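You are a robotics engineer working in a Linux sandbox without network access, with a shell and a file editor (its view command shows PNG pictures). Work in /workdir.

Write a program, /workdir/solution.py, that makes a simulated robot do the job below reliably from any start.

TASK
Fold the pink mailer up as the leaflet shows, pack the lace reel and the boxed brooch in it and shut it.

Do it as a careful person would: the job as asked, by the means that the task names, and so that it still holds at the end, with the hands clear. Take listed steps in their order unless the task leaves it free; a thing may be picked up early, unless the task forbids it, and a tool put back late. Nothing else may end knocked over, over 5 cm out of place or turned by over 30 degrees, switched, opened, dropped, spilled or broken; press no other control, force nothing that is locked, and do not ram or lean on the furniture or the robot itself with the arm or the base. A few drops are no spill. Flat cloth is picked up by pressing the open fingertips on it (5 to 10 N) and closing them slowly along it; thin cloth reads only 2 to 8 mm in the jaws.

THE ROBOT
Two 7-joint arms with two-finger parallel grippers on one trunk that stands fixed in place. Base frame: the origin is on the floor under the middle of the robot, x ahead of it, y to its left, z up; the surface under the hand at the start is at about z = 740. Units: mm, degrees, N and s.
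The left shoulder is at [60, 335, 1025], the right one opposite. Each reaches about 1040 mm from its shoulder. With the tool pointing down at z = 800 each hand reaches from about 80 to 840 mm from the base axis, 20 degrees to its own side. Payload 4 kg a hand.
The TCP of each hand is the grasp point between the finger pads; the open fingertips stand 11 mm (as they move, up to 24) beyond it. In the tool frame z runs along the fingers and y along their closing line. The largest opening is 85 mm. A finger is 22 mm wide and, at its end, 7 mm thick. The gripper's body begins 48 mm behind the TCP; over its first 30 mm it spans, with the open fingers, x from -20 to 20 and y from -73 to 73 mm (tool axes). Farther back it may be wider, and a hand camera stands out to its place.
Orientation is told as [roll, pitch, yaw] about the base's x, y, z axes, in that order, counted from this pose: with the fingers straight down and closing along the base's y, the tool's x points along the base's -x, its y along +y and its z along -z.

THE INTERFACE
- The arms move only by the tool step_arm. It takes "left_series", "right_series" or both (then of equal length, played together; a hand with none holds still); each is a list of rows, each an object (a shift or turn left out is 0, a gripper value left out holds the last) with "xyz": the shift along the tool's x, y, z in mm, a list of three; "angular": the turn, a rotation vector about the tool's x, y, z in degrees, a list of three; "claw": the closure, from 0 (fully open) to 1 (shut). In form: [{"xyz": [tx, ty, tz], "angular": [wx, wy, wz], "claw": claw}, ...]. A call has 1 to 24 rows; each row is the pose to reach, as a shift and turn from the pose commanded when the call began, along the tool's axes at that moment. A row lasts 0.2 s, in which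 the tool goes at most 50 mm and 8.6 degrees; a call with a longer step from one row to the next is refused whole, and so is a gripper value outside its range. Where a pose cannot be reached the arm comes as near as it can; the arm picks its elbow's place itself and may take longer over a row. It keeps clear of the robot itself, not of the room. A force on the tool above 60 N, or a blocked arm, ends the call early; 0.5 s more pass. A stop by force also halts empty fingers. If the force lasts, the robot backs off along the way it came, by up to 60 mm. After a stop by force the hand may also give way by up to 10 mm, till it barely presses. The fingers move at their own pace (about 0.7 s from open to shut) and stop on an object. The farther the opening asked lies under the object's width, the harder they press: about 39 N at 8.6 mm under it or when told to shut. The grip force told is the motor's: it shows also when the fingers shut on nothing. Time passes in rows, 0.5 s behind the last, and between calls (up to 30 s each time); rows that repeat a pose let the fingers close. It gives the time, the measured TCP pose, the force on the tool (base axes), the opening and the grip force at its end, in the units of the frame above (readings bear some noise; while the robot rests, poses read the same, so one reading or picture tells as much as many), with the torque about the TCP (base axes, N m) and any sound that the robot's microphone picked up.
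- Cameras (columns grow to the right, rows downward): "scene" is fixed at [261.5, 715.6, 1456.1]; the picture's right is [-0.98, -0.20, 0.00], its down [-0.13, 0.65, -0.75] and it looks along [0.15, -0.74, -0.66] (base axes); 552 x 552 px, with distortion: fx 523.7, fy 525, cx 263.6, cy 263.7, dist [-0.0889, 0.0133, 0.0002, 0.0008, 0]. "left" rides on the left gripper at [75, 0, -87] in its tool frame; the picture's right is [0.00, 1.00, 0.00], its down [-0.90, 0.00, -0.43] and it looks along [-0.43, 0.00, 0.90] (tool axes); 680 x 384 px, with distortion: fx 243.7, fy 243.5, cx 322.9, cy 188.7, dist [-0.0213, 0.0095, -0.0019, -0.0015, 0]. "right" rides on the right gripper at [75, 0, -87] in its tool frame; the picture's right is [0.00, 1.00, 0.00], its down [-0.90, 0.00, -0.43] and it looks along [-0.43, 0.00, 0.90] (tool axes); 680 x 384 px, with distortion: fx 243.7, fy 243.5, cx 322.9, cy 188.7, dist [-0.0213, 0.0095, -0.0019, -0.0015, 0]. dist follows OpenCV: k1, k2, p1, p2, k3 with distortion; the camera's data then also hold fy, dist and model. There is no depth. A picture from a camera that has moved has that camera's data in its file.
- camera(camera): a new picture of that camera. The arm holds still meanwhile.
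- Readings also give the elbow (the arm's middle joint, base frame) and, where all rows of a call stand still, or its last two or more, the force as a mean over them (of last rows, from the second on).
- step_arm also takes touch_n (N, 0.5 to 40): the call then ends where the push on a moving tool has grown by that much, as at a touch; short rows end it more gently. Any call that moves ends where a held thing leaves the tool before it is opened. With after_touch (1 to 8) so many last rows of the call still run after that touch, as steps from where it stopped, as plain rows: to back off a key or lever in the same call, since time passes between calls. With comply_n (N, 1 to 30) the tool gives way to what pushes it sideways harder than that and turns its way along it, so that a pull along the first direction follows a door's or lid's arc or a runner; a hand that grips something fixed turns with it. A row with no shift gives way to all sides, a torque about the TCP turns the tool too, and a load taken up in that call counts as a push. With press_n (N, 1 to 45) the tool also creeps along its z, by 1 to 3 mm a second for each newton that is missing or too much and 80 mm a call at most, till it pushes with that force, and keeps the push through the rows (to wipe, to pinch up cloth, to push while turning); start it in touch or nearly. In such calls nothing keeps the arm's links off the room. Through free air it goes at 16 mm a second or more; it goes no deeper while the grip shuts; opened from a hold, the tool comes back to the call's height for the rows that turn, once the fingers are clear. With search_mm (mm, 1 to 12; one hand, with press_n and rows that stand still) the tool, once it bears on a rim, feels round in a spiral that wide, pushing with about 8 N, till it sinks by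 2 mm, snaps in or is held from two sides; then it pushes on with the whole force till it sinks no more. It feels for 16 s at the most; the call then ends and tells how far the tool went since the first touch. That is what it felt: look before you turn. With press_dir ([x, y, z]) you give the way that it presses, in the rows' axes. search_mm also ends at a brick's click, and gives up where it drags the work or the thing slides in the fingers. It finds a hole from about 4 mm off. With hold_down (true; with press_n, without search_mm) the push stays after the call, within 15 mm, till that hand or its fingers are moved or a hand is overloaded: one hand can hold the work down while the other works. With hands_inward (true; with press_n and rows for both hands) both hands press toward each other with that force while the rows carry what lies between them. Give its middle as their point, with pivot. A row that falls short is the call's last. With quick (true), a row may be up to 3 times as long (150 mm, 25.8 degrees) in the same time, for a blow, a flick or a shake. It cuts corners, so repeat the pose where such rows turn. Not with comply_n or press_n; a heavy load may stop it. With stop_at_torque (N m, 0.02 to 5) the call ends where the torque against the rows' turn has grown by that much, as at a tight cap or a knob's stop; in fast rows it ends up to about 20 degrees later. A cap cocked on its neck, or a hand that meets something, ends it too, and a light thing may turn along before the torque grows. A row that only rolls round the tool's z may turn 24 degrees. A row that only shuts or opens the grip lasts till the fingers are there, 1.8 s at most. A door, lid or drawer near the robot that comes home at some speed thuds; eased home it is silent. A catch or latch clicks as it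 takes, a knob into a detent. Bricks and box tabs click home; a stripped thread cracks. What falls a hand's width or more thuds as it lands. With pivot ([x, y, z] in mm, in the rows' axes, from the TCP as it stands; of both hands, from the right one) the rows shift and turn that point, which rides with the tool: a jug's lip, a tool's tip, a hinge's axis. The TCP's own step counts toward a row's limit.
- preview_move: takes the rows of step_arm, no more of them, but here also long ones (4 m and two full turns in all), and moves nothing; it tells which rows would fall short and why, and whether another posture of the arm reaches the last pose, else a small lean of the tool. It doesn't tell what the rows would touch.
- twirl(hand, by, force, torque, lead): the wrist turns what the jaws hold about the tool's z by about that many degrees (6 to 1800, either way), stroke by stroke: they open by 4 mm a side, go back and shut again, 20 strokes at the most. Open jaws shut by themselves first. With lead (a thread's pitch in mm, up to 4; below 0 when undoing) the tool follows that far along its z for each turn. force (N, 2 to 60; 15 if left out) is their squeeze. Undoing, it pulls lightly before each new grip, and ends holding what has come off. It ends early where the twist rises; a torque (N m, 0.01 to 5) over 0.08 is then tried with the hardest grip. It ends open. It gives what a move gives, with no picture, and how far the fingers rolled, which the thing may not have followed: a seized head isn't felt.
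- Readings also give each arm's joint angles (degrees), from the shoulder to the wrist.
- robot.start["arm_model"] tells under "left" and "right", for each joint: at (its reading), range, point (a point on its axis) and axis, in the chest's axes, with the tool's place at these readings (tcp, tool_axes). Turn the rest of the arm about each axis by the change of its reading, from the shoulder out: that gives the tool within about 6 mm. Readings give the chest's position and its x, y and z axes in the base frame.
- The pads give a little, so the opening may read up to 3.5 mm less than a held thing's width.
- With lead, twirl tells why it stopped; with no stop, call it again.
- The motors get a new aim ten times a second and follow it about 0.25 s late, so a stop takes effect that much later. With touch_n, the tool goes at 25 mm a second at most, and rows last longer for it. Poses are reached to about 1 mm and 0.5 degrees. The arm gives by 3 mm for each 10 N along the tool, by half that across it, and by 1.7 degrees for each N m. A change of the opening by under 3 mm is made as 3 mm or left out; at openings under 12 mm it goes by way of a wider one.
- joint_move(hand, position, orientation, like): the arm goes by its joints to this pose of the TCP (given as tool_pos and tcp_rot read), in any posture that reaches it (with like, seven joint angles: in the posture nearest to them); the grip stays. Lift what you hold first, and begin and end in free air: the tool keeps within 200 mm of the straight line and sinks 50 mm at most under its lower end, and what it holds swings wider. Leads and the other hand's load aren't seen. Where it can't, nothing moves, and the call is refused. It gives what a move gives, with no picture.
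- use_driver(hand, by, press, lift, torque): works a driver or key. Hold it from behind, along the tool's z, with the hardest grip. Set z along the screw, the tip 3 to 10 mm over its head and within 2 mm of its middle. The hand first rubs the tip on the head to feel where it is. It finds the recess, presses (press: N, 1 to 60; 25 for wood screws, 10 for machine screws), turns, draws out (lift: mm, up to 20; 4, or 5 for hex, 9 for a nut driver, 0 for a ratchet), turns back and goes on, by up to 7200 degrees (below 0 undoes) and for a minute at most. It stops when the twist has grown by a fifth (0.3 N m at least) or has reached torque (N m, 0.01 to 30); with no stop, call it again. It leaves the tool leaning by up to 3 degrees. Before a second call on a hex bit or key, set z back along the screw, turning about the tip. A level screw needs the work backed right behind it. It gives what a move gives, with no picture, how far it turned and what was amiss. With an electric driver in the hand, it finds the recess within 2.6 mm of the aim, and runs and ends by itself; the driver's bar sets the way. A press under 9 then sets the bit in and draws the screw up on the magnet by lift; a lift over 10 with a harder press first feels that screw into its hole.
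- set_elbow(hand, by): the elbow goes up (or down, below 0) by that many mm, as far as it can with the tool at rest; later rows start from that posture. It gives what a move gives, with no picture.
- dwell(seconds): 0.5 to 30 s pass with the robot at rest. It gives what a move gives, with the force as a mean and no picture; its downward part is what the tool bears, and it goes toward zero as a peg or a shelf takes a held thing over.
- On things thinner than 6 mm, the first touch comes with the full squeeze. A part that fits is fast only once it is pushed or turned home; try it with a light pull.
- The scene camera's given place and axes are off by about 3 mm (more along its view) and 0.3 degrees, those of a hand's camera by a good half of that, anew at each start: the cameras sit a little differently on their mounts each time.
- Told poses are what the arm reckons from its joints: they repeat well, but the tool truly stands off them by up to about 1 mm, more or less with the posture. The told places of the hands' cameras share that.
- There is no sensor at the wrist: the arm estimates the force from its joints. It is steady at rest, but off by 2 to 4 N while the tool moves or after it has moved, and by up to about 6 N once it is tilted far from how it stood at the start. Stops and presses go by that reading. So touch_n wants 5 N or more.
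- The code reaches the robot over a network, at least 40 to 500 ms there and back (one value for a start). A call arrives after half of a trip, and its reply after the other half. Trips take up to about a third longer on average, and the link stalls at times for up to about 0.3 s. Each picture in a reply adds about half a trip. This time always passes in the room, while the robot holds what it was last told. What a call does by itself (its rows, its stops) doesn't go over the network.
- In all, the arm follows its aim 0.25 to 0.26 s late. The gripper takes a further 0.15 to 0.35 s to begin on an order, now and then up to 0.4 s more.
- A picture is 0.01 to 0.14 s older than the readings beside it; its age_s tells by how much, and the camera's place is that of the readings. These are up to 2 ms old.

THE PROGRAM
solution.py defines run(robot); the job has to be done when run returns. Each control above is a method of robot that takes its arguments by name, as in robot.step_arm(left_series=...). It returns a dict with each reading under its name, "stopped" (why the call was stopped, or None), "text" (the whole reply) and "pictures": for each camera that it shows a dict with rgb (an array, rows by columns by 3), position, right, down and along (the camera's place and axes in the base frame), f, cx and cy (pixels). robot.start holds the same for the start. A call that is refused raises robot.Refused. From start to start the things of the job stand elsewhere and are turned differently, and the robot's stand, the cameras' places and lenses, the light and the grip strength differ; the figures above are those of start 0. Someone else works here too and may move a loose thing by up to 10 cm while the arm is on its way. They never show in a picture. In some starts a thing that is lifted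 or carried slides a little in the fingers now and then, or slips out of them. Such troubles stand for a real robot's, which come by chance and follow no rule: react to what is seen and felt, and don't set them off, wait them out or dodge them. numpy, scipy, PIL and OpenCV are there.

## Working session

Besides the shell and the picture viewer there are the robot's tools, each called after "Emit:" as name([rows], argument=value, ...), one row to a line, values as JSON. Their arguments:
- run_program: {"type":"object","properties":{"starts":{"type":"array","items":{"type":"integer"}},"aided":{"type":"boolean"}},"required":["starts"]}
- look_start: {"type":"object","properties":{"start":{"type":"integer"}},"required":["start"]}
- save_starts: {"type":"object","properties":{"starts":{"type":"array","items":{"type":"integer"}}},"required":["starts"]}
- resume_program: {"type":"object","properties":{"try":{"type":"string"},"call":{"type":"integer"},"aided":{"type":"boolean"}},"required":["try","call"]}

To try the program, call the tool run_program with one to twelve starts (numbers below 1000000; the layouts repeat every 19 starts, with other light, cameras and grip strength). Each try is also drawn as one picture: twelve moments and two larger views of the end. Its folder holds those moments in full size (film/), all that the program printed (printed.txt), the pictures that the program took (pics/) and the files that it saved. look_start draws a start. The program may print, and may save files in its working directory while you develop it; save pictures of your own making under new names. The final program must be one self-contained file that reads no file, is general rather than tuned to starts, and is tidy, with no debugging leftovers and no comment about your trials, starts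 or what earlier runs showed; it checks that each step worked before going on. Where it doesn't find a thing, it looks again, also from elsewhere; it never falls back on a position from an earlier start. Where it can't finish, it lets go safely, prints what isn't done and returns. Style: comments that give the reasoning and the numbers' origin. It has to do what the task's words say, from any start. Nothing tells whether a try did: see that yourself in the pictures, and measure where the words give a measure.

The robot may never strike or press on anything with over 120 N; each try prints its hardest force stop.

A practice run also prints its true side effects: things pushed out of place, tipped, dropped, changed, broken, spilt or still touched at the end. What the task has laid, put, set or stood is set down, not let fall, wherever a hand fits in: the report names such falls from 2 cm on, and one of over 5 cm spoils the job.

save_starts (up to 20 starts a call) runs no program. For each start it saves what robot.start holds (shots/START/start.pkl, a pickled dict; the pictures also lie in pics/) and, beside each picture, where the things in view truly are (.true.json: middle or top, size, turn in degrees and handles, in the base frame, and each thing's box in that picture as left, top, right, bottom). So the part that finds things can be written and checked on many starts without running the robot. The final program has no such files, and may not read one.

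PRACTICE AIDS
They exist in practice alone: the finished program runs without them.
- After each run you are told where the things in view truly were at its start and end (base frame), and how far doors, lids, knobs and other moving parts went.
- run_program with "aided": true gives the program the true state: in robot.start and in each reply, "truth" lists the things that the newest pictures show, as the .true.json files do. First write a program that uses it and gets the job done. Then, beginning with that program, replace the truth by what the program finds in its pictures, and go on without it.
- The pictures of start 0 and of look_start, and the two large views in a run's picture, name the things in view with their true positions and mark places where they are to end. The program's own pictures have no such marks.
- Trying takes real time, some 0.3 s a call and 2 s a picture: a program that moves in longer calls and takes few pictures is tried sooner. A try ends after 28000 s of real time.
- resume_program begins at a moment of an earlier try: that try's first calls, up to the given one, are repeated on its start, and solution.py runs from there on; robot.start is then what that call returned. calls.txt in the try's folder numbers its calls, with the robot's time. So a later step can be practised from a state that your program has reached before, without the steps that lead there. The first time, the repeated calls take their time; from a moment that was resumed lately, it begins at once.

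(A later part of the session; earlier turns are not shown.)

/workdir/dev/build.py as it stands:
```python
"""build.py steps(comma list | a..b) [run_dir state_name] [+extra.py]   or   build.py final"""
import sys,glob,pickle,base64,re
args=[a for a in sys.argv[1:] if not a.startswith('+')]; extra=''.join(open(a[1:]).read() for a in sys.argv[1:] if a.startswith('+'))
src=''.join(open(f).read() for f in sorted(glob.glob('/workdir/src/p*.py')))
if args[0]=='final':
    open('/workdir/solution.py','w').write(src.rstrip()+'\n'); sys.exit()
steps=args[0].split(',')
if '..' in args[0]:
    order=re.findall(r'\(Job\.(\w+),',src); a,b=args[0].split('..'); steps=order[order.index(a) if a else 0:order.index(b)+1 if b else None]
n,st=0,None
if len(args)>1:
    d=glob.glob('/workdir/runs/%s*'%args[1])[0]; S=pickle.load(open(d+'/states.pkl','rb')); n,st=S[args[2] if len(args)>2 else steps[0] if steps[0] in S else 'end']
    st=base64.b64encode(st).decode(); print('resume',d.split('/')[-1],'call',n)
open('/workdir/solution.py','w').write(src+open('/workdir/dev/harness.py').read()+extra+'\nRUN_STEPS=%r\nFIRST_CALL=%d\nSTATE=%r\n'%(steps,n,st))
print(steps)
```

```bash
cd /workdir && cat dev/fake.py | head -60; (time python dev/fake.py) 2>&1 | tail -30; python dev/build.py final; python -m pyflakes solution.py 2>&1 | head; awk 'length>120' solution.py | wc -l
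```

```text
"""Kinematic dry run of the whole job: python dev/fake.py [layouts] [+extra.py] [-v]"""
import glob,json,sys,traceback,warnings
exec(open('/workdir/dev/kin.py').read())
exec(''.join(open(f).read() for f in sorted(glob.glob('/workdir/src/p*.py'))))
np.set_printoptions(suppress=True,precision=0,linewidth=220)
EDGES=[230,280,180,330,380,280,330,330,280,230,330,330,280,330,380,330,230,230,280]
def truth(n):
    T={}
    for f in glob.glob(f'/workdir/shots/{n}/pics/*.true.json'):
        for t in json.load(open(f))['things']: T[t['name']]=t
    return T
def segdist(a,b,c,d):
    t=np.linspace(0,1,9)[:,None]; return np.linalg.norm((a+t*(b-a))[:,None]-(c+t*(d-c)),axis=2).min()
class Fake:
    class Refused(Exception): pass
    def __init__(s,n):
        S=pickle.load(open(f'/workdir/shots/{n}/start.pkl','rb')); s.K={h:Kin(h) for h in HAND.values()}
        s.q={h:np.radians(S[h+'_joint angles']) for h in s.K}; s.cmd={h:s.K[h].fk(s.q[h])[:2] for h in s.K}; s.g={h:85 for h in s.K}; s.t=0; s.rows=[]; s.jm=''; s.step=''
        s.start=dict(s.reply(),pictures={})
    def reply(s):
        o={'stopped':None,'text':'','heard':'click','time':s.t}
        for h in s.K:
            p,R,_,P=s.K[h].fk(s.q[h])
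            o.update({h+'_tool_pos':p,h+'_tcp_rot':Rot.from_matrix(R@DOWN.T).as_euler('xyz',degrees=True),h+'_force':[0,0,0],h+'_finger_gap':s.g[h],h+'_finger_force':20,h+'_joint angles':np.degrees(s.q[h]),h+'_elbow':P[3]})
        return o
    def note(s):
        fr=[f for f in traceback.extract_stack() if f.filename=='<string>' and f.name not in ('move','play','press','grip','release')][-1]
        r={'step':s.step,'line':'%s:%d'%(fr.name,fr.lineno)}
        for h in s.K:
            p,R,_,P=s.K[h].fk(s.q[h]); r[h]=(np.degrees(s.q[h]),P[3],P[5],p,np.linalg.norm(p-s.cmd[h][0])+3*np.degrees(Rot.from_matrix(R.T@s.cmd[h][1]).magnitude()),R)
        s.rows.append(r)
    def step_arm(s,left_series=None,right_series=None,**k):
        S={h:v for h,v in (('left',left_series),('right',right_series)) if v}; c0=dict(s.cmd)
        for i in range(len(list(S.values())[0])):
            for h,v in S.items():
                p,R=c0[h]; r=v[i]; new=(p+R@r['xyz'],R@Rot.from_rotvec(r['angular'],degrees=True).as_matrix())
                old=s.cmd[h]; rv=Rot.from_matrix(old[1].T@new[1]).as_rotvec()
                assert np.linalg.norm(new[0]-old[0])<=50 and np.degrees(np.linalg.norm(rv))<=8.6,'row too long'
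                for f in (.5,1): s.q[h]=s.K[h].step(s.q[h],old[0]+f*(new[0]-old[0]),old[1]@Rot.from_rotvec(f*rv).as_matrix())
                s.cmd[h]=new
                if 'claw' in r: s.g[h]=85*(1-r['claw'])
            s.t+=.2; s.note()
        s.t+=.8
        return s.reply()
    def dwell(s,seconds): s.t+=seconds; return s.reply()
    def joint_move(s,hand,position,orientation,like):
        q0=s.q[hand]; s.cmd[hand]=(vec(*position),Rot.from_euler('xyz',orientation,degrees=True).as_matrix()@DOWN)
        s.q[hand]=s.K[hand].step(np.radians(like),*s.cmd[hand],it=100); s.t+=15; s.jm+=' %s:%s%s'%(s.step[:9],hand[0],'!' if q0[5]>0 else ''); s.note(); return s.reply()
    def set_elbow(s,hand,by):
        K=s.K[hand]; q=s.q[hand]; z1=K.fk(q)[3][3][2]+by
        for _ in range(400):
            _,_,J,P=K.fk(q); nv=np.linalg.svd(J)[2][-1]*.02; dz=K.fk(q+nv)[3][3][2]-P[3][2]
            q2=K.step(q+nv*np.sign(dz*by),*s.cmd[hand]); z=K.fk(q2)[3][3][2]
            if (z-P[3][2])*np.sign(by)<.05 or (z-z1)*by>0: break
            q=q2
        s.q[hand]=q; s.t+=2; s.note(); return s.reply()
class Seen: pass
def install(job,n):
    T=truth(n); m=T['pink mailer']; blank=Frame(*m['centre'][:2],wrap(m['yaw']+90))
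    items={k:Frame(*T[v]['centre'][:2],wrap(T[v]['yaw'],90) if k=='square' else 0) for k,v in ITEM_NAME.items()}
0 edge 230 y0 -24 lifter 1 closer 1 t297 first_wing: AttributeError("'int' object has no attribute 'sample'") crease_ba:l fold_fron:l! | second_roll ARMS144 | pack_reel l: mast96
1 edge 280 y0 30 lifter 1 closer 1 t315 first_wing: AttributeError("'int' object has no attribute 'sample'") crease_ba:l fold_fron:l! pack_reel:l! | second_roll ARMS149
2 edge 180 y0 73 lifter 1 closer 1 t345 first_wing: AttributeError("'int' object has no attribute 'sample'") crease_ba:l fold_fron:l! | place_blank r: lim[4] | crease_back l: mast129 | second_roll l: mast132 | let_go_of_box l: mast139 | pack_reel l: mast112
3 edge 330 y0 31 lifter -1 closer 1 t314 first_wing: AttributeError("'int' object has no attribute 'sample'") crease_ba:r fold_fron:r! pack_reel:l! | second_roll ARMS150
4 edge 380 y0 -117 lifter 1 closer 1 t300 first_wing: AttributeError("'int' object has no attribute 'sample'") crease_ba:l fold_fron:l! | crease_back ARMS136 | second_roll ARMS140 | let_go_of_box ARMS140 | hold_lid r: lim[6]
5 edge 280 y0 -24 lifter -1 closer 1 t299 first_wing: AttributeError("'int' object has no attribute 'sample'") crease_ba:r fold_fron:r! | second_roll ARMS146 | pack_reel l: mast87
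6 edge 330 y0 -63 lifter 1 closer 1 t298 first_wing: AttributeError("'int' object has no attribute 'sample'") crease_ba:l fold_fron:l! | pack_reel l: mast112
7 edge 330 y0 -148 lifter 1 closer 1 t326 first_wing: AttributeError("'int' object has no attribute 'sample'") crease_ba:l fold_fron:l! pack_reel:l! | crease_back ARMS147 | second_roll l: mast125 ARMS145 | let_go_of_box l: mast134 ARMS145 | hold_lid r: lim[6]
8 edge 280 y0 -64 lifter 1 closer 1 t301 first_wing: AttributeError("'int' object has no attribute 'sample'") crease_ba:l fold_fron:l! | second_roll l: mast120 | let_go_of_box l: mast128 | pack_reel l: mast107 | hold_lid r: lim[6]
9 edge 230 y0 -171 lifter 1 closer 1 t300 first_wing: AttributeError("'int' object has no attribute 'sample'") crease_ba:l fold_fron:l! | hold_back_wall r: lim[4] | second_roll l: mast119 | let_go_of_box l: mast127 | pack_reel l: mast119 | hold_lid r: lim[6]
10 edge 330 y0 -13 lifter 1 closer 1 t314 first_wing: AttributeError("'int' object has no attribute 'sample'") crease_ba:l fold_fron:l! pack_reel:l!
11 edge 330 y0 93 lifter -1 closer 1 t315 first_wing: AttributeError("'int' object has no attribute 'sample'") crease_ba:r fold_fron:r! pack_reel:l! | second_roll r: mast136
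12 edge 280 y0 -80 lifter 1 closer 1 t315 first_wing: AttributeError("'int' object has no attribute 'sample'") crease_ba:l fold_fron:l! pack_reel:l! | second_roll l: mast111 | let_go_of_box l: mast120 | hold_lid r: lim[6]
13 edge 330 y0 12 lifter 1 closer 1 t314 first_wing: AttributeError("'int' object has no attribute 'sample'") crease_ba:l fold_fron:l! pack_reel:l! | second_roll l: mast139
14 edge 380 y0 -11 lifter -1 closer 1 t299 first_wing: AttributeError("'int' object has no attribute 'sample'") crease_ba:r fold_fron:r! | second_roll ARMS138 | let_go_of_box ARMS148
15 edge 330 y0 -109 lifter 1 closer 1 t299 first_wing: AttributeError("'int' object has no attribute 'sample'") crease_ba:l fold_fron:l! | second_roll l: mast119 | let_go_of_box l: mast129 | pack_reel l: mast110 | hold_lid r: lim[6]
16 edge 230 y0 75 lifter -1 closer 1 t299 first_wing: AttributeError("'int' object has no attribute 'sample'") crease_ba:r fold_fron:r! | second_roll ARMS149 | pack_reel l: mast82 lim[4] | first_wing l: lim[6]
17 edge 230 y0 -170 lifter 1 closer 1 t315 first_wing: AttributeError("'int' object has no attribute 'sample'") crease_ba:l fold_fron:l! pack_reel:l! | hold_back_wall r: lim[4] | second_roll l: mast113 | let_go_of_box l: mast121 | hold_lid r: lim[6]
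18 edge 280 y0 60 lifter 1 closer 1 t314 first_wing: AttributeError("'int' object has no attribute 'sample'") crease_ba:l fold_fron:l! pack_reel:l! | second_roll ARMS144

real	0m17.423s
user	0m33.093s
sys	0m0.343s
python3.13: No module named pyflakes
0
```

```bash
cd /workdir && grep -n "tuck_shows" dev/fake.py; sed -i "s/job.tuck_shows *= *lambda[^;]*/job.card_shows=lambda s,spots: len(spots)==9/" dev/fake.py; grep -n "card_shows" dev/fake.py; python dev/fake.py | sed 's/crease_ba[^|]*//' | cut -c1-220
```

```text
61:    G=globals(); job.arms.view=lambda s:1; job.tuck_shows=lambda *a:False
61:    G=globals(); job.arms.view=lambda s:1; job.card_shows=lambda s,spots: len(spots)==9
0 edge 230 y0 -24 lifter 1 closer 1 t356 | second_roll ARMS144 | pack_reel l: mast96
1 edge 280 y0 30 lifter 1 closer 1 t374 | second_roll ARMS149
2 edge 180 y0 73 lifter 1 closer 1 t403 | place_blank r: lim[4] | crease_back l: mast129 | second_roll l: mast132 | let_go_of_box l: mast139 | pack_reel l: mast112
3 edge 330 y0 31 lifter -1 closer 1 t372 | second_roll ARMS150
4 edge 380 y0 -117 lifter 1 closer 1 t359 | crease_back ARMS136 | second_roll ARMS140 | let_go_of_box ARMS140 | hold_lid r: lim[6] | second_wing r: lim[6] | tuck_in l: lim[6] | shut_lid l: lim[6]
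5 edge 280 y0 -24 lifter -1 closer 1 t357 | second_roll ARMS146 | pack_reel l: mast87 | tuck_in l: lim[6] | shut_lid l: lim[6]
6 edge 330 y0 -63 lifter 1 closer 1 t357 | pack_reel l: mast112 | tuck_in l: lim[6] | shut_lid l: lim[6]
7 edge 330 y0 -148 lifter 1 closer 1 t385 | crease_back ARMS147 | second_roll l: mast125 ARMS145 | let_go_of_box l: mast134 ARMS145 | hold_lid r: lim[6] | second_wing r: lim[6]
8 edge 280 y0 -64 lifter 1 closer 1 t359 | second_roll l: mast120 | let_go_of_box l: mast128 | pack_reel l: mast107 | hold_lid r: lim[6] | second_wing r: lim[6] | tuck_in l: lim[6] | shut_lid l: lim[6]
9 edge 230 y0 -171 lifter 1 closer 1 t358 | hold_back_wall r: lim[4] | second_roll l: mast119 | let_go_of_box l: mast127 | pack_reel l: mast119 | hold_lid r: lim[6] | second_wing r: lim[6] | tuck_in l: lim[6] | shut_lid 
10 edge 330 y0 -13 lifter 1 closer 1 t372 
11 edge 330 y0 93 lifter -1 closer 1 t374 | second_roll r: mast136
12 edge 280 y0 -80 lifter 1 closer 1 t373 | second_roll l: mast111 | let_go_of_box l: mast120 | hold_lid r: lim[6] | second_wing r: lim[6]
13 edge 330 y0 12 lifter 1 closer 1 t373 | second_roll l: mast139
14 edge 380 y0 -11 lifter -1 closer 1 t357 | second_roll ARMS138 | let_go_of_box ARMS148 | tuck_in l: lim[6] | shut_lid l: lim[6]
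15 edge 330 y0 -109 lifter 1 closer 1 t357 | second_roll l: mast119 | let_go_of_box l: mast129 | pack_reel l: mast110 | hold_lid r: lim[6] | second_wing r: lim[6] | tuck_in l: lim[6] | shut_lid l: lim[6]
16 edge 230 y0 75 lifter -1 closer 1 t358 | second_roll ARMS149 | pack_reel l: mast82 lim[4] | first_wing l: lim[6] | tuck_in l: lim[6] | shut_lid l: lim[6]
17 edge 230 y0 -170 lifter 1 closer 1 t374 | hold_back_wall r: lim[4] | second_roll l: mast113 | let_go_of_box l: mast121 | hold_lid r: lim[6] | second_wing r: lim[6]
18 edge 280 y0 60 lifter 1 closer 1 t373 | second_roll ARMS144
```

```bash
cd /workdir && python dev/build.py final && rm -rf src_079 && cp -r src src_079 && cp solution.py cand_079.py && python -c "import ast;ast.parse(open('solution.py').read())"
```

```text
(no output)
```

Emit:
run_program(starts=[61,59,45,54,44,46,51,60])

```text
start 61: the program ran to its end; ended at 429 s after 182 calls; force stops 0; side effects: none; picture: runs/079_start61/film.png
truly, at the start (base frame, mm): pink mailer middle [507.0, -117.0, 741.0], turned -54.0 degrees; lace reel middle [497.0, 168.0, 749.0], turned -171.0 degrees; pink mailer inside top [511.0, -114.0, 743.0], turned -54.0 degrees; boxed brooch middle [546.0, -477.0, 749.0], turned 76.0 degrees; pink mailer left inner wall middle [399.0, 32.0, 741.0], turned to -0.0 degrees (shut 90.0, open 0.0); pink mailer left wall top middle [419.0, 5.0, 741.0], turned to -0.0 degrees (shut 90.0, open 0.0); pink mailer left back ear middle [513.0, 14.0, 741.0], turned to 0.0 degrees (shut 90.0, open 0.0); pink mailer left outer wall middle [440.0, -23.0, 741.0], turned to -0.0 degrees (shut 90.0, open 0.0); pink mailer left lid wing middle [584.0, 57.0, 741.0], turned to 0.0 degrees (shut 90.0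, open 0.0); pink mailer right front ear middle [502.0, -247.0, 741.0], turned to -0.0 degrees (shut 90.0, open 0.0); pink mailer left front ear middle [381.0, -81.0, 741.0], turned to -0.0 degrees (shut 90.0, open 0.0); pink mailer front wall middle [440.0, -165.0, 741.0], turned to 0.0 degrees (shut 90.0, open 0.0); pink mailer right outer wall middle [575.0, -210.0, 741.0], turned to -0.0 degrees (shut 90.0, open 0.0); pink mailer right wall top middle [595.0, -238.0, 741.0], turned to -0.0 degrees (shut 90.0, open 0.0); pink mailer back wall middle [575.0, -68.0, 741.0], turned to -0.0 degrees (shut 90.0, open 0.0); pink mailer right inner wall middle [615.0, -265.0, 741.0], turned to -0.0 degrees (shut 90.0, open 0.0)
truly, at the end (base frame, mm): pink mailer right wall top middle [499.0, -207.0, 804.0], turned to 93.0 degrees (shut 90.0, open 0.0); pink mailer left wall top middle [505.0, -47.0, 804.0], turned to 94.1 degrees (shut 90.0, open 0.0); pink mailer right outer wall middle [499.0, -210.0, 773.0], turned to 89.6 degrees (shut 90.0, open 0.0); pink mailer left outer wall middle [505.0, -43.0, 773.0], turned to 89.6 degrees (shut 90.0, open 0.0); pink mailer right lid wing middle [501.0, -197.0, 779.0], turned to 94.8 degrees (shut 90.0, open 0.0); pink mailer right inner wall middle [499.0, -203.0, 773.0], turned to 86.3 degrees (shut 90.0, open 0.0); pink mailer left lid wing middle [506.0, -60.0, 780.0], turned to 103.3 degrees (shut 90.0, open 0.0); pink mailer lid middle [502.0, -127.0, 802.0], turned to 91.5 degrees (shut 90.0, open 0.0); pink mailer front wall middle [450.0, -125.0, 773.0], turned to 89.2 degrees (shut 90.0, open 0.0); pink mailer tuck flap middle [453.0, -125.0, 772.0], turned to 88.1 degrees (shut 90.0, open 0.0); pink mailer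 back wall middle [553.0, -129.0, 773.0], turned to 91.2 degrees (shut 90.0, open 0.0)
truly, parts that move: pink mailer left inner wall turns from 90 (shut) to 0 (open) degrees: -0 at the start, -0 to 110 on the way, 85.2 at the end; pink mailer left wall top turns from 90 (shut) to 0 (open) degrees: -0 at the start, -0.1 to 99.1 on the way, 94.1 at the end; pink mailer left back ear turns from 90 (shut) to 0 (open) degrees: 0 at the start, -0.5 to 161.5 on the way, 89.5 at the end; pink mailer left outer wall turns from 90 (shut) to 0 (open) degrees: -0 at the start, -0 to 90.4 on the way, 89.6 at the end; pink mailer left lid wing turns from 90 (shut) to 0 (open) degrees: 0 at the start, 0 to 172 on the way, 103.3 at the end; pink mailer right front ear turns from 90 (shut) to 0 (open) degrees: -0 at the start, -37.8 to 158.7 on the way, 89.4 at the end; pink mailer left front ear turns from 90 (shut) to 0 (open) degrees: -0 at the start, -37.8 to 162.8 on the way, 89.4 at the end; pink mailer front wall turns from 90 (shut) to 0 (open) degrees: 0 at the start, 0 to 142.5 on the way, 89.2 at the end
The mailer is folded, packed and shut.

start 59: the program ran to its end; ended at 106 s after 60 calls; force stops 0; side effects: none; picture: runs/079_start59/film.png
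truly, at the start (base frame, mm): pink mailer middle [392.0, 73.0, 741.0], turned -138.0 degrees; lace reel middle [313.0, 259.0, 749.0], turned 170.0 degrees; pink mailer inside top [395.0, 70.0, 743.0], turned -138.0 degrees; boxed brooch middle [352.0, -366.0, 749.0], turned -66.0 degrees; pink mailer tuck flap middle [556.0, -106.0, 741.0], turned to -0.0 degrees (shut 90.0, open 0.0); pink mailer right lid wing middle [433.0, -113.0, 741.0], turned to 0.0 degrees (shut 90.0, open 0.0); pink mailer lid middle [503.0, -49.0, 741.0], turned to -0.0 degrees (shut 90.0, open 0.0); mailer leaflet middle [737.0, -5.0, 873.0], turned -94.0 degrees; pink mailer right back ear middle [372.0, -57.0, 741.0], turned to 0.0 degrees (shut 90.0, open 0.0); pink mailer left lid wing middle [573.0, 16.0, 741.0], turned to 0.0 degrees (shut 90.0, open 0.0); pink mailer back wall middle [449.0, 11.0, 741.0], turned to -0.0 degrees (shut 90.0, open 0.0); pink mailer left inner wall middle [528.0, 197.0, 741.0], turned to -0.0 degrees (shut 90.0, open 0.0); pink mailer left wall top middle [503.0, 174.0, 741.0], turned to -0.0 degrees (shut 90.0, open 0.0); pink mailer left front ear middle [413.0, 202.0, 741.0], turned to -0.0 degrees (shut 90.0, open 0.0); pink mailer left outer wall middle [477.0, 150.0, 741.0], turned to -0.0 degrees (shut 90.0, open 0.0); pink mailer left back ear middle [523.0, 82.0, 741.0], turned to 0.0 degrees (shut 90.0, open 0.0)
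truly, at the end (base frame, mm): pink mailer middle [314.0, -53.0, 742.0], turned -93.0 degrees; lace reel middle [313.0, 259.0, 749.0], turned 170.0 degrees; pink mailer inside top [318.0, -53.0, 743.0], turned -93.0 degrees; boxed brooch middle [352.0, -366.0, 749.0], turned -66.0 degrees; pink mailer left front ear middle [238.0, 53.0, 742.0], turned to 0.0 degrees (shut 90.0, open 0.0); pink mailer right back ear middle [390.0, -160.0, 742.0], turned to 0.0 degrees (shut 90.0, open 0.0); pink mailer left wall top middle [322.0, 97.0, 742.0], turned to 0.0 degrees (shut 90.0, open 0.0); pink mailer left outer wall middle [320.0, 62.0, 742.0], turned to 0.0 degrees (shut 90.0, open 0.0); pink mailer left inner wall middle [323.0, 131.0, 742.0], turned to 0.0 degrees (shut 90.0, open 0.0); pink mailer right wall top middle [306.0, -203.0, 742.0], turned to 0.0 degrees (shut 90.0, open 0.0); pink mailer right lid wing middle [473.0, -156.0, 742.0], turned to 0.0 degrees (shut 90.0, open 0.0); pink mailer right outer wall middle [308.0, -168.0, 742.0], turned to -0.0 degrees (shut 90.0, open 0.0); pink mailer right inner wall middle [305.0, -237.0, 742.0], turned to 0.1 degrees (shut 90.0, open 0.0); pink mailer front wall middle [232.0, -49.0, 742.0], turned to 0.0 degrees (shut 90.0, open 0.0); pink mailer back wall middle [397.0, -57.0, 742.0], turned to -0.0 degrees (shut 90.0, open 0.0); pink mailer left back ear middle [401.0, 45.0, 742.0], turned to 0.0 degrees (shut 90.0, open 0.0)
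truly, parts that move: pink mailer tuck flap turns from 90 (shut) to 0 (open) degrees: -0 at the start, -0 to -0 on the way, -0 at the end; pink mailer right lid wing turns from 90 (shut) to 0 (open) degrees: 0 at the start, 0 to 0 on the way, 0 at the end; pink mailer lid turns from 90 (shut) to 0 (open) degrees: -0 at the start, -0 to -0 on the way, 0 at the end; pink mailer right back ear turns from 90 (shut) to 0 (open) degrees: 0 at the start, 0 to 0 on the way, 0 at the end; pink mailer left lid wing turns from 90 (shut) to 0 (open) degrees: 0 at the start, 0 to 0 on the way, 0 at the end; pink mailer back wall turns from 90 (shut) to 0 (open) degrees: -0 at the start, -0 to -0 on the way, -0 at the end; pink mailer left inner wall turns from 90 (shut) to 0 (open) degrees: -0 at the start, -0 to -0 on the way, 0 at the end; pink mailer left wall top turns from 90 (shut) to 0 (open) degrees: -0 at the start, -0 to -0 on the way, 0 at the end
Could not bring the blank to the edge of the table: the blank could not be brought to the table edge.
Not done: bring the blank to the edge of the table; crease the back wall; fold the front wall up; fold the back wall up; move the mailer from the edge; fold the first ears in; raise the first side wall; roll the first side wall over; change hands; fold the other ears in; raise the other side wall; roll the other side wall over; check the box; pack the lace reel; pack the boxed brooch; take the lid; fold the first wing; take the lid by that wing; fold the other wing; lead the tuck flap in; shut the lid; clear the hands.

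start 45: the program ran to its end; ended at 380 s after 189 calls; force stops 0; side effects: none; picture: runs/079_start45/film.png
truly, at the start (base frame, mm): pink mailer middle [546.0, -148.0, 741.0], turned 36.0 degrees; lace reel middle [450.0, 214.0, 749.0], turned 71.0 degrees; pink mailer inside top [544.0, -145.0, 743.0], turned 36.0 degrees; boxed brooch middle [515.0, -442.0, 749.0], turned 168.0 degrees; pink mailer tuck flap middle [402.0, 47.0, 741.0], turned to -0.0 degrees (shut 90.0, open 0.0); pink mailer left front ear middle [512.0, -274.0, 741.0], turned to -0.0 degrees (shut 90.0, open 0.0); pink mailer right lid wing middle [525.0, 41.0, 741.0], turned to 0.0 degrees (shut 90.0, open 0.0); pink mailer left inner wall middle [398.0, -257.0, 741.0], turned to -0.0 degrees (shut 90.0, open 0.0); pink mailer lid middle [448.0, -16.0, 741.0], turned to -0.0 degrees (shut 90.0, open 0.0); pink mailer left wall top middle [425.0, -237.0, 741.0], turned to -0.0 degrees (shut 90.0, open 0.0); pink mailer left outer wall middle [453.0, -216.0, 741.0], turned to -0.0 degrees (shut 90.0, open 0.0); pink mailer right back ear middle [580.0, -22.0, 741.0], turned to 0.0 degrees (shut 90.0, open 0.0); pink mailer left lid wing middle [372.0, -72.0, 741.0], turned to 0.0 degrees (shut 90.0, open 0.0); pink mailer back wall middle [497.0, -81.0, 741.0], turned to -0.0 degrees (shut 90.0, open 0.0); pink mailer front wall middle [595.0, -215.0, 741.0], turned to 0.0 degrees (shut 90.0, open 0.0); pink mailer left back ear middle [415.0, -143.0, 741.0], turned to 0.0 degrees (shut 90.0, open 0.0)
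truly, at the end (base frame, mm): pink mailer left wall top middle [449.0, -11.0, 804.0], turned to 94.8 degrees (shut 90.0, open 0.0); pink mailer right wall top middle [447.0, -171.0, 804.0], turned to 94.3 degrees (shut 90.0, open 0.0); pink mailer left outer wall middle [449.0, -8.0, 773.0], turned to 89.6 degrees (shut 90.0, open 0.0); pink mailer right outer wall middle [447.0, -175.0, 773.0], turned to 89.6 degrees (shut 90.0, open 0.0); pink mailer left inner wall middle [449.0, -15.0, 773.0], turned to 84.5 degrees (shut 90.0, open 0.0); pink mailer right lid wing middle [449.0, -161.0, 779.0], turned to 94.6 degrees (shut 90.0, open 0.0); pink mailer left lid wing middle [451.0, -25.0, 780.0], turned to 103.3 degrees (shut 90.0, open 0.0); pink mailer right inner wall middle [447.0, -168.0, 773.0], turned to 85.0 degrees (shut 90.0, open 0.0); pink mailer lid middle [448.0, -91.0, 802.0], turned to 91.5 degrees (shut 90.0, open 0.0); pink mailer front wall middle [396.0, -90.0, 773.0], turned to 89.2 degrees (shut 90.0, open 0.0); pink mailer tuck flap middle [399.0, -91.0, 772.0], turned to 88.1 degrees (shut 90.0, open 0.0); pink mailer back wall middle [499.0, -92.0, 773.0], turned to 91.1 degrees (shut 90.0, open 0.0)
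truly, parts that move: pink mailer tuck flap turns from 90 (shut) to 0 (open) degrees: -0 at the start, -0 to 112.3 on the way, 88.1 at the end; pink mailer left front ear turns from 90 (shut) to 0 (open) degrees: -0 at the start, -38.1 to 165.8 on the way, 89.4 at the end; pink mailer right lid wing turns from 90 (shut) to 0 (open) degrees: 0 at the start, -0.4 to 170.1 on the way, 94.6 at the end; pink mailer left inner wall turns from 90 (shut) to 0 (open) degrees: -0 at the start, -0 to 110 on the way, 84.5 at the end; pink mailer lid turns from 90 (shut) to 0 (open) degrees: -0 at the start, -0 to 91.5 on the way, 91.5 at the end; pink mailer left wall top turns from 90 (shut) to 0 (open) degrees: -0 at the start, -0 to 99.4 on the way, 94.8 at the end; pink mailer left outer wall turns from 90 (shut) to 0 (open) degrees: -0 at the start, -0 to 90.4 on the way, 89.6 at the end; pink mailer right back ear turns from 90 (shut) to 0 (open) degrees: 0 at the start, 0 to 161.5 on the way, 89.5 at the end
The mailer is folded, packed and shut.

start 54: the program ran to its end; ended at 361 s after 183 calls; force stops 0; side effects: none; picture: runs/079_start54/film.png
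truly, at the start (base frame, mm): pink mailer middle [348.0, 75.0, 741.0], turned -99.0 degrees; lace reel middle [335.0, 386.0, 749.0], turned -137.0 degrees; pink mailer inside top [352.0, 75.0, 743.0], turned -99.0 degrees; boxed brooch middle [368.0, -290.0, 749.0], turned 22.0 degrees; pink mailer right lid wing middle [496.0, -43.0, 741.0], turned to 0.0 degrees (shut 90.0, open 0.0); pink mailer right back ear middle [413.0, -38.0, 741.0], turned to 0.0 degrees (shut 90.0, open 0.0); pink mailer left inner wall middle [375.0, 257.0, 741.0], turned to -0.0 degrees (shut 90.0, open 0.0); mailer leaflet middle [775.0, -19.0, 873.0], turned -96.0 degrees; pink mailer tuck flap middle [587.0, 39.0, 741.0], turned to -0.0 degrees (shut 90.0, open 0.0); pink mailer lid middle [511.0, 51.0, 741.0], turned to -0.0 degrees (shut 90.0, open 0.0); pink mailer left wall top middle [370.0, 223.0, 741.0], turned to -0.0 degrees (shut 90.0, open 0.0); pink mailer left back ear middle [444.0, 164.0, 741.0], turned to 0.0 degrees (shut 90.0, open 0.0); pink mailer right inner wall middle [321.0, -107.0, 741.0], turned to -0.0 degrees (shut 90.0, open 0.0); pink mailer left lid wing middle [525.0, 145.0, 741.0], turned to 0.0 degrees (shut 90.0, open 0.0); pink mailer right wall top middle [326.0, -73.0, 741.0], turned to -0.0 degrees (shut 90.0, open 0.0); pink mailer right outer wall middle [331.0, -39.0, 741.0], turned to -0.0 degrees (shut 90.0, open 0.0)
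truly, at the end (base frame, mm): pink mailer right wall top middle [428.0, -28.0, 804.0], turned to 94.4 degrees (shut 90.0, open 0.0); pink mailer left wall top middle [429.0, 132.0, 804.0], turned to 94.4 degrees (shut 90.0, open 0.0); pink mailer left outer wall middle [429.0, 135.0, 773.0], turned to 89.6 degrees (shut 90.0, open 0.0); pink mailer right outer wall middle [428.0, -32.0, 773.0], turned to 89.6 degrees (shut 90.0, open 0.0); pink mailer right lid wing middle [430.0, -19.0, 779.0], turned to 93.5 degrees (shut 90.0, open 0.0); pink mailer right inner wall middle [428.0, -25.0, 773.0], turned to 84.9 degrees (shut 90.0, open 0.0); pink mailer left lid wing middle [431.0, 119.0, 780.0], turned to 103.3 degrees (shut 90.0, open 0.0); pink mailer lid middle [429.0, 52.0, 802.0], turned to 91.5 degrees (shut 90.0, open 0.0); pink mailer front wall middle [377.0, 52.0, 773.0], turned to 89.2 degrees (shut 90.0, open 0.0); pink mailer tuck flap middle [380.0, 52.0, 772.0], turned to 88.1 degrees (shut 90.0, open 0.0); pink mailer back wall middle [480.0, 52.0, 773.0], turned to 91.2 degrees (shut 90.0, open 0.0); mailer leaflet middle [775.0, -19.0, 873.0], turned -96.0 degrees
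truly, parts that move: pink mailer right lid wing turns from 90 (shut) to 0 (open) degrees: 0 at the start, 0 to 168.5 on the way, 93.5 at the end; pink mailer right back ear turns from 90 (shut) to 0 (open) degrees: 0 at the start, 0 to 162 on the way, 89.5 at the end; pink mailer left inner wall turns from 90 (shut) to 0 (open) degrees: -0 at the start, -0 to 110.4 on the way, 85 at the end; pink mailer tuck flap turns from 90 (shut) to 0 (open) degrees: -0 at the start, -0 to 114.6 on the way, 88.1 at the end; pink mailer lid turns from 90 (shut) to 0 (open) degrees: -0 at the start, -0 to 91.5 on the way, 91.5 at the end; pink mailer left wall top turns from 90 (shut) to 0 (open) degrees: -0 at the start, -0 to 99.2 on the way, 94.4 at the end; pink mailer left back ear turns from 90 (shut) to 0 (open) degrees: 0 at the start, 0 to 159.9 on the way, 89.5 at the end; pink mailer right inner wall turns from 90 (shut) to 0 (open) degrees: -0 at the start, -0 to 108.4 on the way, 84.9 at the end
The mailer is folded, packed and shut.

start 44: the program ran to its end; ended at 366 s after 195 calls; force stops 0; side effects: none; picture: runs/079_start44/film.png
truly, at the start (base frame, mm): pink mailer middle [518.0, -63.0, 741.0], turned -108.0 degrees; lace reel middle [492.0, 275.0, 749.0], turned 93.0 degrees; pink mailer inside top [522.0, -64.0, 743.0], turned -108.0 degrees; boxed brooch middle [463.0, -378.0, 749.0], turned -89.0 degrees; pink mailer left inner wall middle [575.0, 112.0, 741.0], turned to -0.0 degrees (shut 90.0, open 0.0); pink mailer left wall top middle [565.0, 79.0, 741.0], turned to -0.0 degrees (shut 90.0, open 0.0); pink mailer left outer wall middle [554.0, 46.0, 741.0], turned to -0.0 degrees (shut 90.0, open 0.0); pink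 mailer left front ear middle [473.0, 59.0, 741.0], turned to -0.0 degrees (shut 90.0, open 0.0); pink mailer left back ear middle [628.0, 9.0, 741.0], turned to 0.0 degrees (shut 90.0, open 0.0); pink mailer right inner wall middle [462.0, -238.0, 741.0], turned to -0.0 degrees (shut 90.0, open 0.0); pink mailer right wall top middle [472.0, -206.0, 741.0], turned to -0.0 degrees (shut 90.0, open 0.0); pink mailer right outer wall middle [483.0, -173.0, 741.0], turned to -0.0 degrees (shut 90.0, open 0.0); pink mailer front wall middle [440.0, -38.0, 741.0], turned to 0.0 degrees (shut 90.0, open 0.0); pink mailer right back ear middle [564.0, -186.0, 741.0], turned to 0.0 degrees (shut 90.0, open 0.0); pink mailer right front ear middle [409.0, -136.0, 741.0], turned to -0.0 degrees (shut 90.0, open 0.0); pink mailer back wall middle [598.0, -89.0, 741.0], turned to -0.0 degrees (shut 90.0, open 0.0)
truly, at the end (base frame, mm): pink mailer left wall top middle [456.0, 46.0, 804.0], turned to 94.6 degrees (shut 90.0, open 0.0); pink mailer right wall top middle [455.0, -114.0, 804.0], turned to 93.7 degrees (shut 90.0, open 0.0); pink mailer left outer wall middle [456.0, 50.0, 773.0], turned to 89.6 degrees (shut 90.0, open 0.0); pink mailer right outer wall middle [455.0, -118.0, 773.0], turned to 89.6 degrees (shut 90.0, open 0.0); pink mailer left inner wall middle [456.0, 42.0, 773.0], turned to 84.8 degrees (shut 90.0, open 0.0); pink mailer right lid wing middle [457.0, -105.0, 779.0], turned to 93.2 degrees (shut 90.0, open 0.0); pink mailer left lid wing middle [458.0, 33.0, 780.0], turned to 103.3 degrees (shut 90.0, open 0.0); pink mailer right inner wall middle [455.0, -110.0, 773.0], turned to 85.7 degrees (shut 90.0, open 0.0); pink mailer lid middle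 [456.0, -34.0, 802.0], turned to 91.5 degrees (shut 90.0, open 0.0); pink mailer front wall middle [404.0, -34.0, 773.0], turned to 89.2 degrees (shut 90.0, open 0.0); pink mailer tuck flap middle [407.0, -34.0, 772.0], turned to 88.1 degrees (shut 90.0, open 0.0); pink mailer back wall middle [507.0, -34.0, 773.0], turned to 91.2 degrees (shut 90.0, open 0.0)
truly, parts that move: pink mailer left inner wall turns from 90 (shut) to 0 (open) degrees: -0 at the start, -0 to 108.7 on the way, 84.8 at the end; pink mailer left wall top turns from 90 (shut) to 0 (open) degrees: -0 at the start, -0 to 99.4 on the way, 94.6 at the end; pink mailer left outer wall turns from 90 (shut) to 0 (open) degrees: -0 at the start, -0 to 90.4 on the way, 89.6 at the end; pink mailer left front ear turns from 90 (shut) to 0 (open) degrees: -0 at the start, -39.2 to 166 on the way, 89.4 at the end; pink mailer left back ear turns from 90 (shut) to 0 (open) degrees: 0 at the start, 0 to 158.7 on the way, 89.5 at the end; pink mailer right inner wall turns from 90 (shut) to 0 (open) degrees: -0 at the start, -0 to 110.6 on the way, 85.7 at the end; pink mailer right wall top turns from 90 (shut) to 0 (open) degrees: -0 at the start, -0 to 99.1 on the way, 93.7 at the end; pink mailer right outer wall turns from 90 (shut) to 0 (open) degrees: -0 at the start, -0.1 to 90.3 on the way, 89.6 at the end
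The mailer is folded, packed and shut.

start 46: the program ran to its end; ended at 443 s after 187 calls; force stops 0; side effects: none; picture: runs/079_start46/film.png
truly, at the start (base frame, mm): pink mailer middle [473.0, -64.0, 741.0], turned -147.0 degrees; lace reel middle [383.0, 232.0, 749.0], turned -86.0 degrees; pink mailer inside top [476.0, -68.0, 743.0], turned -147.0 degrees; boxed brooch middle [447.0, -428.0, 749.0], turned -137.0 degrees; pink mailer left front ear middle [515.0, 60.0, 741.0], turned to -0.0 degrees (shut 90.0, open 0.0); pink mailer left wall top middle [599.0, 17.0, 741.0], turned to -0.0 degrees (shut 90.0, open 0.0); pink mailer left outer wall middle [570.0, -2.0, 741.0], turned to -0.0 degrees (shut 90.0, open 0.0); pink mailer left inner wall middle [628.0, 35.0, 741.0], turned to -0.0 degrees (shut 90.0, open 0.0); pink mailer front wall middle [429.0, 5.0, 741.0], turned to 0.0 degrees (shut 90.0, open 0.0); pink mailer left back ear middle [604.0, -77.0, 741.0], turned to 0.0 degrees (shut 90.0, open 0.0); pink mailer right lid wing middle [482.0, -254.0, 741.0], turned to 0.0 degrees (shut 90.0, open 0.0); pink mailer back wall middle [518.0, -134.0, 741.0], turned to -0.0 degrees (shut 90.0, open 0.0); pink mailer right back ear middle [431.0, -188.0, 741.0], turned to 0.0 degrees (shut 90.0, open 0.0); pink mailer lid middle [562.0, -203.0, 741.0], turned to -0.0 degrees (shut 90.0, open 0.0); pink mailer right front ear middle [343.0, -51.0, 741.0], turned to -0.0 degrees (shut 90.0, open 0.0); pink mailer tuck flap middle [604.0, -268.0, 741.0], turned to -0.0 degrees (shut 90.0, open 0.0)
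truly, at the end (base frame, mm): pink mailer left wall top middle [435.0, 2.0, 804.0], turned to 93.7 degrees (shut 90.0, open 0.0); pink mailer right wall top middle [431.0, -158.0, 804.0], turned to 94.4 degrees (shut 90.0, open 0.0); pink mailer left outer wall middle [435.0, 5.0, 773.0], turned to 89.6 degrees (shut 90.0, open 0.0); pink mailer right outer wall middle [430.0, -162.0, 773.0], turned to 89.6 degrees (shut 90.0, open 0.0); pink mailer right lid wing middle [432.0, -147.0, 779.0], turned to 96.5 degrees (shut 90.0, open 0.0); pink mailer right inner wall middle [431.0, -154.0, 773.0], turned to 84.9 degrees (shut 90.0, open 0.0); pink mailer left lid wing middle [436.0, -11.0, 780.0], turned to 103.3 degrees (shut 90.0, open 0.0); pink mailer lid middle [433.0, -78.0, 802.0], turned to 91.5 degrees (shut 90.0, open 0.0); pink mailer front wall middle [381.0, -77.0, 773.0], turned to 89.2 degrees (shut 90.0, open 0.0); pink mailer tuck flap middle [384.0, -77.0, 772.0], turned to 88.1 degrees (shut 90.0, open 0.0); pink mailer back wall middle [484.0, -79.0, 773.0], turned to 91.2 degrees (shut 90.0, open 0.0)
truly, parts that move: pink mailer left front ear turns from 90 (shut) to 0 (open) degrees: -0 at the start, -38.6 to 158.8 on the way, 89.4 at the end; pink mailer left wall top turns from 90 (shut) to 0 (open) degrees: -0 at the start, -0.2 to 99.1 on the way, 93.7 at the end; pink mailer left outer wall turns from 90 (shut) to 0 (open) degrees: -0 at the start, -0 to 90.3 on the way, 89.6 at the end; pink mailer left inner wall turns from 90 (shut) to 0 (open) degrees: -0 at the start, -0 to 109.7 on the way, 85.6 at the end; pink mailer front wall turns from 90 (shut) to 0 (open) degrees: 0 at the start, 0 to 142.3 on the way, 89.2 at the end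; pink mailer left back ear turns from 90 (shut) to 0 (open) degrees: 0 at the start, -0.4 to 163.9 on the way, 89.5 at the end; pink mailer right lid wing turns from 90 (shut) to 0 (open) degrees: 0 at the start, -0.7 to 169.2 on the way, 96.5 at the end; pink mailer back wall turns from 90 (shut) to 0 (open) degrees: -0 at the start, -0 to 91.2 on the way, 91.2 at the end
The mailer is folded, packed and shut.

start 51: the program ran to its end; ended at 146 s after 83 calls; force stops 0; side effects: none; picture: runs/079_start51/film.png
truly, at the start (base frame, mm): pink mailer middle [443.0, 12.0, 741.0], turned -125.0 degrees; lace reel middle [470.0, 228.0, 749.0], turned -154.0 degrees; pink mailer inside top [446.0, 10.0, 743.0], turned -125.0 degrees; boxed brooch middle [508.0, -358.0, 749.0], turned 35.0 degrees; pink mailer left inner wall middle [549.0, 162.0, 741.0], turned to -0.0 degrees (shut 90.0, open 0.0); pink mailer left front ear middle [436.0, 143.0, 741.0], turned to -0.0 degrees (shut 90.0, open 0.0); pink mailer left wall top middle [529.0, 135.0, 741.0], turned to -0.0 degrees (shut 90.0, open 0.0); pink mailer left outer wall middle [509.0, 106.0, 741.0], turned to -0.0 degrees (shut 90.0, open 0.0); pink mailer left back ear middle [569.0, 49.0, 741.0], turned to 0.0 degrees (shut 90.0, open 0.0); pink mailer front wall middle [375.0, 60.0, 741.0], turned to 0.0 degrees (shut 90.0, open 0.0); pink mailer right lid wing middle [522.0, -160.0, 741.0], turned to 0.0 degrees (shut 90.0, open 0.0); pink mailer right back ear middle [450.0, -118.0, 741.0], turned to 0.0 degrees (shut 90.0, open 0.0); pink mailer right inner wall middle [336.0, -137.0, 741.0], turned to -0.0 degrees (shut 90.0, open 0.0); pink mailer right wall top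 middle [356.0, -110.0, 741.0], turned to -0.0 degrees (shut 90.0, open 0.0); pink mailer back wall middle [511.0, -36.0, 741.0], turned to -0.0 degrees (shut 90.0, open 0.0); pink mailer right outer wall middle [376.0, -81.0, 741.0], turned to -0.0 degrees (shut 90.0, open 0.0)
truly, at the end (base frame, mm): pink mailer middle [406.0, -61.0, 742.0], turned -93.0 degrees; lace reel middle [470.0, 228.0, 749.0], turned -154.0 degrees; pink mailer inside top [410.0, -61.0, 743.0], turned -93.0 degrees; boxed brooch middle [508.0, -358.0, 749.0], turned 35.0 degrees; pink mailer right back ear middle [482.0, -168.0, 742.0], turned to 0.0 degrees (shut 90.0, open 0.0); pink mailer left front ear middle [330.0, 46.0, 741.0], turned to 0.0 degrees (shut 90.0, open 0.0); pink mailer left wall top middle [414.0, 89.0, 742.0], turned to 0.0 degrees (shut 90.0, open 0.0); pink mailer left outer wall middle [412.0, 54.0, 742.0], turned to 0.0 degrees (shut 90.0, open 0.0); pink mailer right wall top middle [398.0, -211.0, 742.0], turned to 0.0 degrees (shut 90.0, open 0.0); pink mailer left inner wall middle [416.0, 123.0, 742.0], turned to 0.0 degrees (shut 90.0, open 0.0); pink mailer right outer wall middle [400.0, -176.0, 742.0], turned to -0.0 degrees (shut 90.0, open 0.0); pink mailer right lid wing middle [565.0, -165.0, 742.0], turned to 0.0 degrees (shut 90.0, open 0.0); pink mailer right inner wall middle [396.0, -245.0, 742.0], turned to 0.0 degrees (shut 90.0, open 0.0); pink mailer back wall middle [489.0, -65.0, 742.0], turned to -0.0 degrees (shut 90.0, open 0.0); pink mailer front wall middle [323.0, -57.0, 741.0], turned to -0.0 degrees (shut 90.0, open 0.0); pink mailer lid middle [570.0, -70.0, 742.0], turned to 0.0 degrees (shut 90.0, open 0.0)
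truly, parts that move: pink mailer left inner wall turns from 90 (shut) to 0 (open) degrees: -0 at the start, -0 to -0 on the way, 0 at the end; pink mailer left front ear turns from 90 (shut) to 0 (open) degrees: -0 at the start, -0 to -0 on the way, 0 at the end; pink mailer left wall top turns from 90 (shut) to 0 (open) degrees: -0 at the start, -0 to -0 on the way, 0 at the end; pink mailer left outer wall turns from 90 (shut) to 0 (open) degrees: -0 at the start, -0 to -0 on the way, 0 at the end; pink mailer left back ear turns from 90 (shut) to 0 (open) degrees: 0 at the start, 0 to 0 on the way, 0 at the end; pink mailer front wall turns from 90 (shut) to 0 (open) degrees: 0 at the start, 0 to 0 on the way, -0 at the end; pink mailer right lid wing turns from 90 (shut) to 0 (open) degrees: 0 at the start, 0 to 0 on the way, 0 at the end; pink mailer right back ear turns from 90 (shut) to 0 (open) degrees: 0 at the start, 0 to 0 on the way, 0 at the end
Could not bring the blank to the edge of the table: the blank could not be brought to the table edge.
Not done: bring the blank to the edge of the table; crease the back wall; fold the front wall up; fold the back wall up; move the mailer from the edge; fold the first ears in; raise the first side wall; roll the first side wall over; change hands; fold the other ears in; raise the other side wall; roll the other side wall over; check the box; pack the lace reel; pack the boxed brooch; take the lid; fold the first wing; take the lid by that wing; fold the other wing; lead the tuck flap in; shut the lid; clear the hands.

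start 60: the program ran to its end; ended at 376 s after 183 calls; force stops 0; side effects: none; picture: runs/079_start60/film.png
truly, at the start (base frame, mm): pink mailer middle [433.0, 31.0, 741.0], turned -94.0 degrees; lace reel middle [435.0, 324.0, 749.0], turned 53.0 degrees; pink mailer inside top [437.0, 30.0, 743.0], turned -94.0 degrees; boxed brooch middle [514.0, -252.0, 749.0], turned -164.0 degrees; pink mailer left inner wall middle [446.0, 214.0, 741.0], turned to -0.0 degrees (shut 90.0, open 0.0); pink mailer left wall top middle [444.0, 180.0, 741.0], turned to -0.0 degrees (shut 90.0, open 0.0); pink mailer left outer wall middle [441.0, 145.0, 741.0], turned to -0.0 degrees (shut 90.0, open 0.0); pink mailer right inner wall middle [419.0, -153.0, 741.0], turned to -0.0 degrees (shut 90.0, open 0.0); pink mailer left back ear middle [522.0, 127.0, 741.0], turned to 0.0 degrees (shut 90.0, open 0.0); pink mailer right wall top middle [422.0, -119.0, 741.0], turned to -0.0 degrees (shut 90.0, open 0.0); pink mailer right back ear middle [507.0, -78.0, 741.0], turned to 0.0 degrees (shut 90.0, open 0.0); pink mailer right outer wall middle [424.0, -84.0, 741.0], turned to -0.0 degrees (shut 90.0, open 0.0); pink mailer left front ear middle [359.0, 139.0, 741.0], turned to -0.0 degrees (shut 90.0, open 0.0); pink mailer right lid wing middle [590.0, -76.0, 741.0], turned to 0.0 degrees (shut 90.0, open 0.0); pink mailer left lid wing middle [604.0, 113.0, 741.0], turned to 0.0 degrees (shut 90.0, open 0.0); pink mailer right front ear middle [344.0, -66.0, 741.0], turned to -0.0 degrees (shut 90.0, open 0.0)
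truly, at the end (base frame, mm): pink mailer right wall top middle [449.0, -43.0, 804.0], turned to 93.8 degrees (shut 90.0, open 0.0); pink mailer left wall top middle [451.0, 117.0, 804.0], turned to 94.4 degrees (shut 90.0, open 0.0); pink mailer right outer wall middle [449.0, -47.0, 773.0], turned to 89.6 degrees (shut 90.0, open 0.0); pink mailer left outer wall middle [451.0, 121.0, 773.0], turned to 89.6 degrees (shut 90.0, open 0.0); pink mailer right lid wing middle [450.0, -34.0, 779.0], turned to 93.5 degrees (shut 90.0, open 0.0); pink mailer right inner wall middle [449.0, -39.0, 773.0], turned to 85.5 degrees (shut 90.0, open 0.0); pink mailer left lid wing middle [452.0, 104.0, 780.0], turned to 103.3 degrees (shut 90.0, open 0.0); pink mailer lid middle [450.0, 37.0, 802.0], turned to 91.5 degrees (shut 90.0, open 0.0); pink mailer front wall middle [398.0, 38.0, 773.0], turned to 89.2 degrees (shut 90.0, open 0.0); pink mailer tuck flap middle [401.0, 38.0, 772.0], turned to 88.1 degrees (shut 90.0, open 0.0); pink mailer back wall middle [500.0, 36.0, 773.0], turned to 91.2 degrees (shut 90.0, open 0.0)
truly, parts that move: pink mailer left inner wall turns from 90 (shut) to 0 (open) degrees: -0 at the start, -0 to 108.6 on the way, 84.9 at the end; pink mailer left wall top turns from 90 (shut) to 0 (open) degrees: -0 at the start, -0 to 99.1 on the way, 94.4 at the end; pink mailer left outer wall turns from 90 (shut) to 0 (open) degrees: -0 at the start, -0 to 90.4 on the way, 89.6 at the end; pink mailer right inner wall turns from 90 (shut) to 0 (open) degrees: -0 at the start, -0 to 109.3 on the way, 85.5 at the end; pink mailer left back ear turns from 90 (shut) to 0 (open) degrees: 0 at the start, 0 to 164.4 on the way, 89.5 at the end; pink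 mailer right wall top turns from 90 (shut) to 0 (open) degrees: -0 at the start, -0 to 99.4 on the way, 93.8 at the end; pink mailer right back ear turns from 90 (shut) to 0 (open) degrees: 0 at the start, -0.3 to 160.9 on the way, 89.5 at the end; pink mailer right outer wall turns from 90 (shut) to 0 (open) degrees: -0 at the start, -0 to 90.4 on the way, 89.6 at the end
The mailer is folded, packed and shut.
```

```bash
cd /workdir && cat runs/079_start59/calls.txt | cut -c1-200 | head -70; ls runs/079_start59 runs/079_start59/pics | head -80
```

```text
1 1.1 s step_arm
2 14.9 s joint_move
3 16.2 s step_arm
4 27.1 s joint_move
5 28.4 s step_arm
6 28.6 s camera
7 29.0 s camera
8 34.2 s step_arm
9 34.4 s camera
10 34.7 s camera
11 40.8 s step_arm
12 41.9 s step_arm
13 42.1 s camera
14 42.4 s camera
15 44.4 s step_arm
16 44.6 s camera
17 45.0 s camera
18 49.3 s step_arm
19 49.5 s camera
20 49.8 s camera
21 51.9 s step_arm
22 52.1 s camera
23 52.5 s camera
24 56.8 s step_arm
25 57.0 s camera
26 57.3 s camera
27 59.3 s step_arm
28 59.5 s camera
29 59.9 s camera
30 64.0 s step_arm
31 64.2 s camera
32 64.6 s camera
33 66.6 s step_arm
34 66.8 s camera
35 67.2 s camera
36 71.4 s step_arm
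37 71.6 s camera
38 72.0 s camera
39 74.0 s step_arm
40 74.2 s camera
41 74.5 s camera
42 78.8 s step_arm
43 79.0 s camera
44 79.3 s camera
45 81.3 s step_arm
46 81.5 s camera
47 81.9 s camera
48 86.1 s step_arm
49 86.3 s camera
50 86.6 s camera
51 88.6 s step_arm
52 88.8 s camera
53 89.1 s camera
54 93.2 s step_arm
55 93.4 s camera
56 93.7 s camera
57 96.2 s step_arm
58 100.3 s step_arm
59 102.0 s step_arm
60 106.1 s step_arm
runs/079_start59:
calls.txt
film
film.png
pics
printed.txt
solution.py

runs/079_start59/pics:
000_left.json
000_left.png
000_right.json
000_right.png
000_scene.json
000_scene.png
008_left.json
008_left.png
009_right.json
009_right.png
012_left.json
012_left.png
013_right.json
013_right.png
017_left.json
017_left.png
018_right.json
018_right.png
020_left.json
020_left.png
021_right.json
021_right.png
024_left.json
024_left.png
025_right.json
025_right.png
027_left.json
027_left.png
028_right.json
028_right.png
031_left.json
031_left.png
032_right.json
032_right.png
034_left.json
034_left.png
035_right.json
035_right.png
038_left.json
038_left.png
039_right.json
039_right.png
041_left.json
041_left.png
042_right.json
042_right.png
045_left.json
045_left.png
046_right.json
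046_right.png
048_left.json
048_left.png
049_right.json
049_right.png
052_left.json
052_left.png
053_right.json
053_right.png
055_left.json
055_left.png
056_right.json
056_right.png
059_left.json
059_left.png
060_right.json
060_right.png
062_left.json
062_left.png
063_right.json
063_right.png
066_left.json
```

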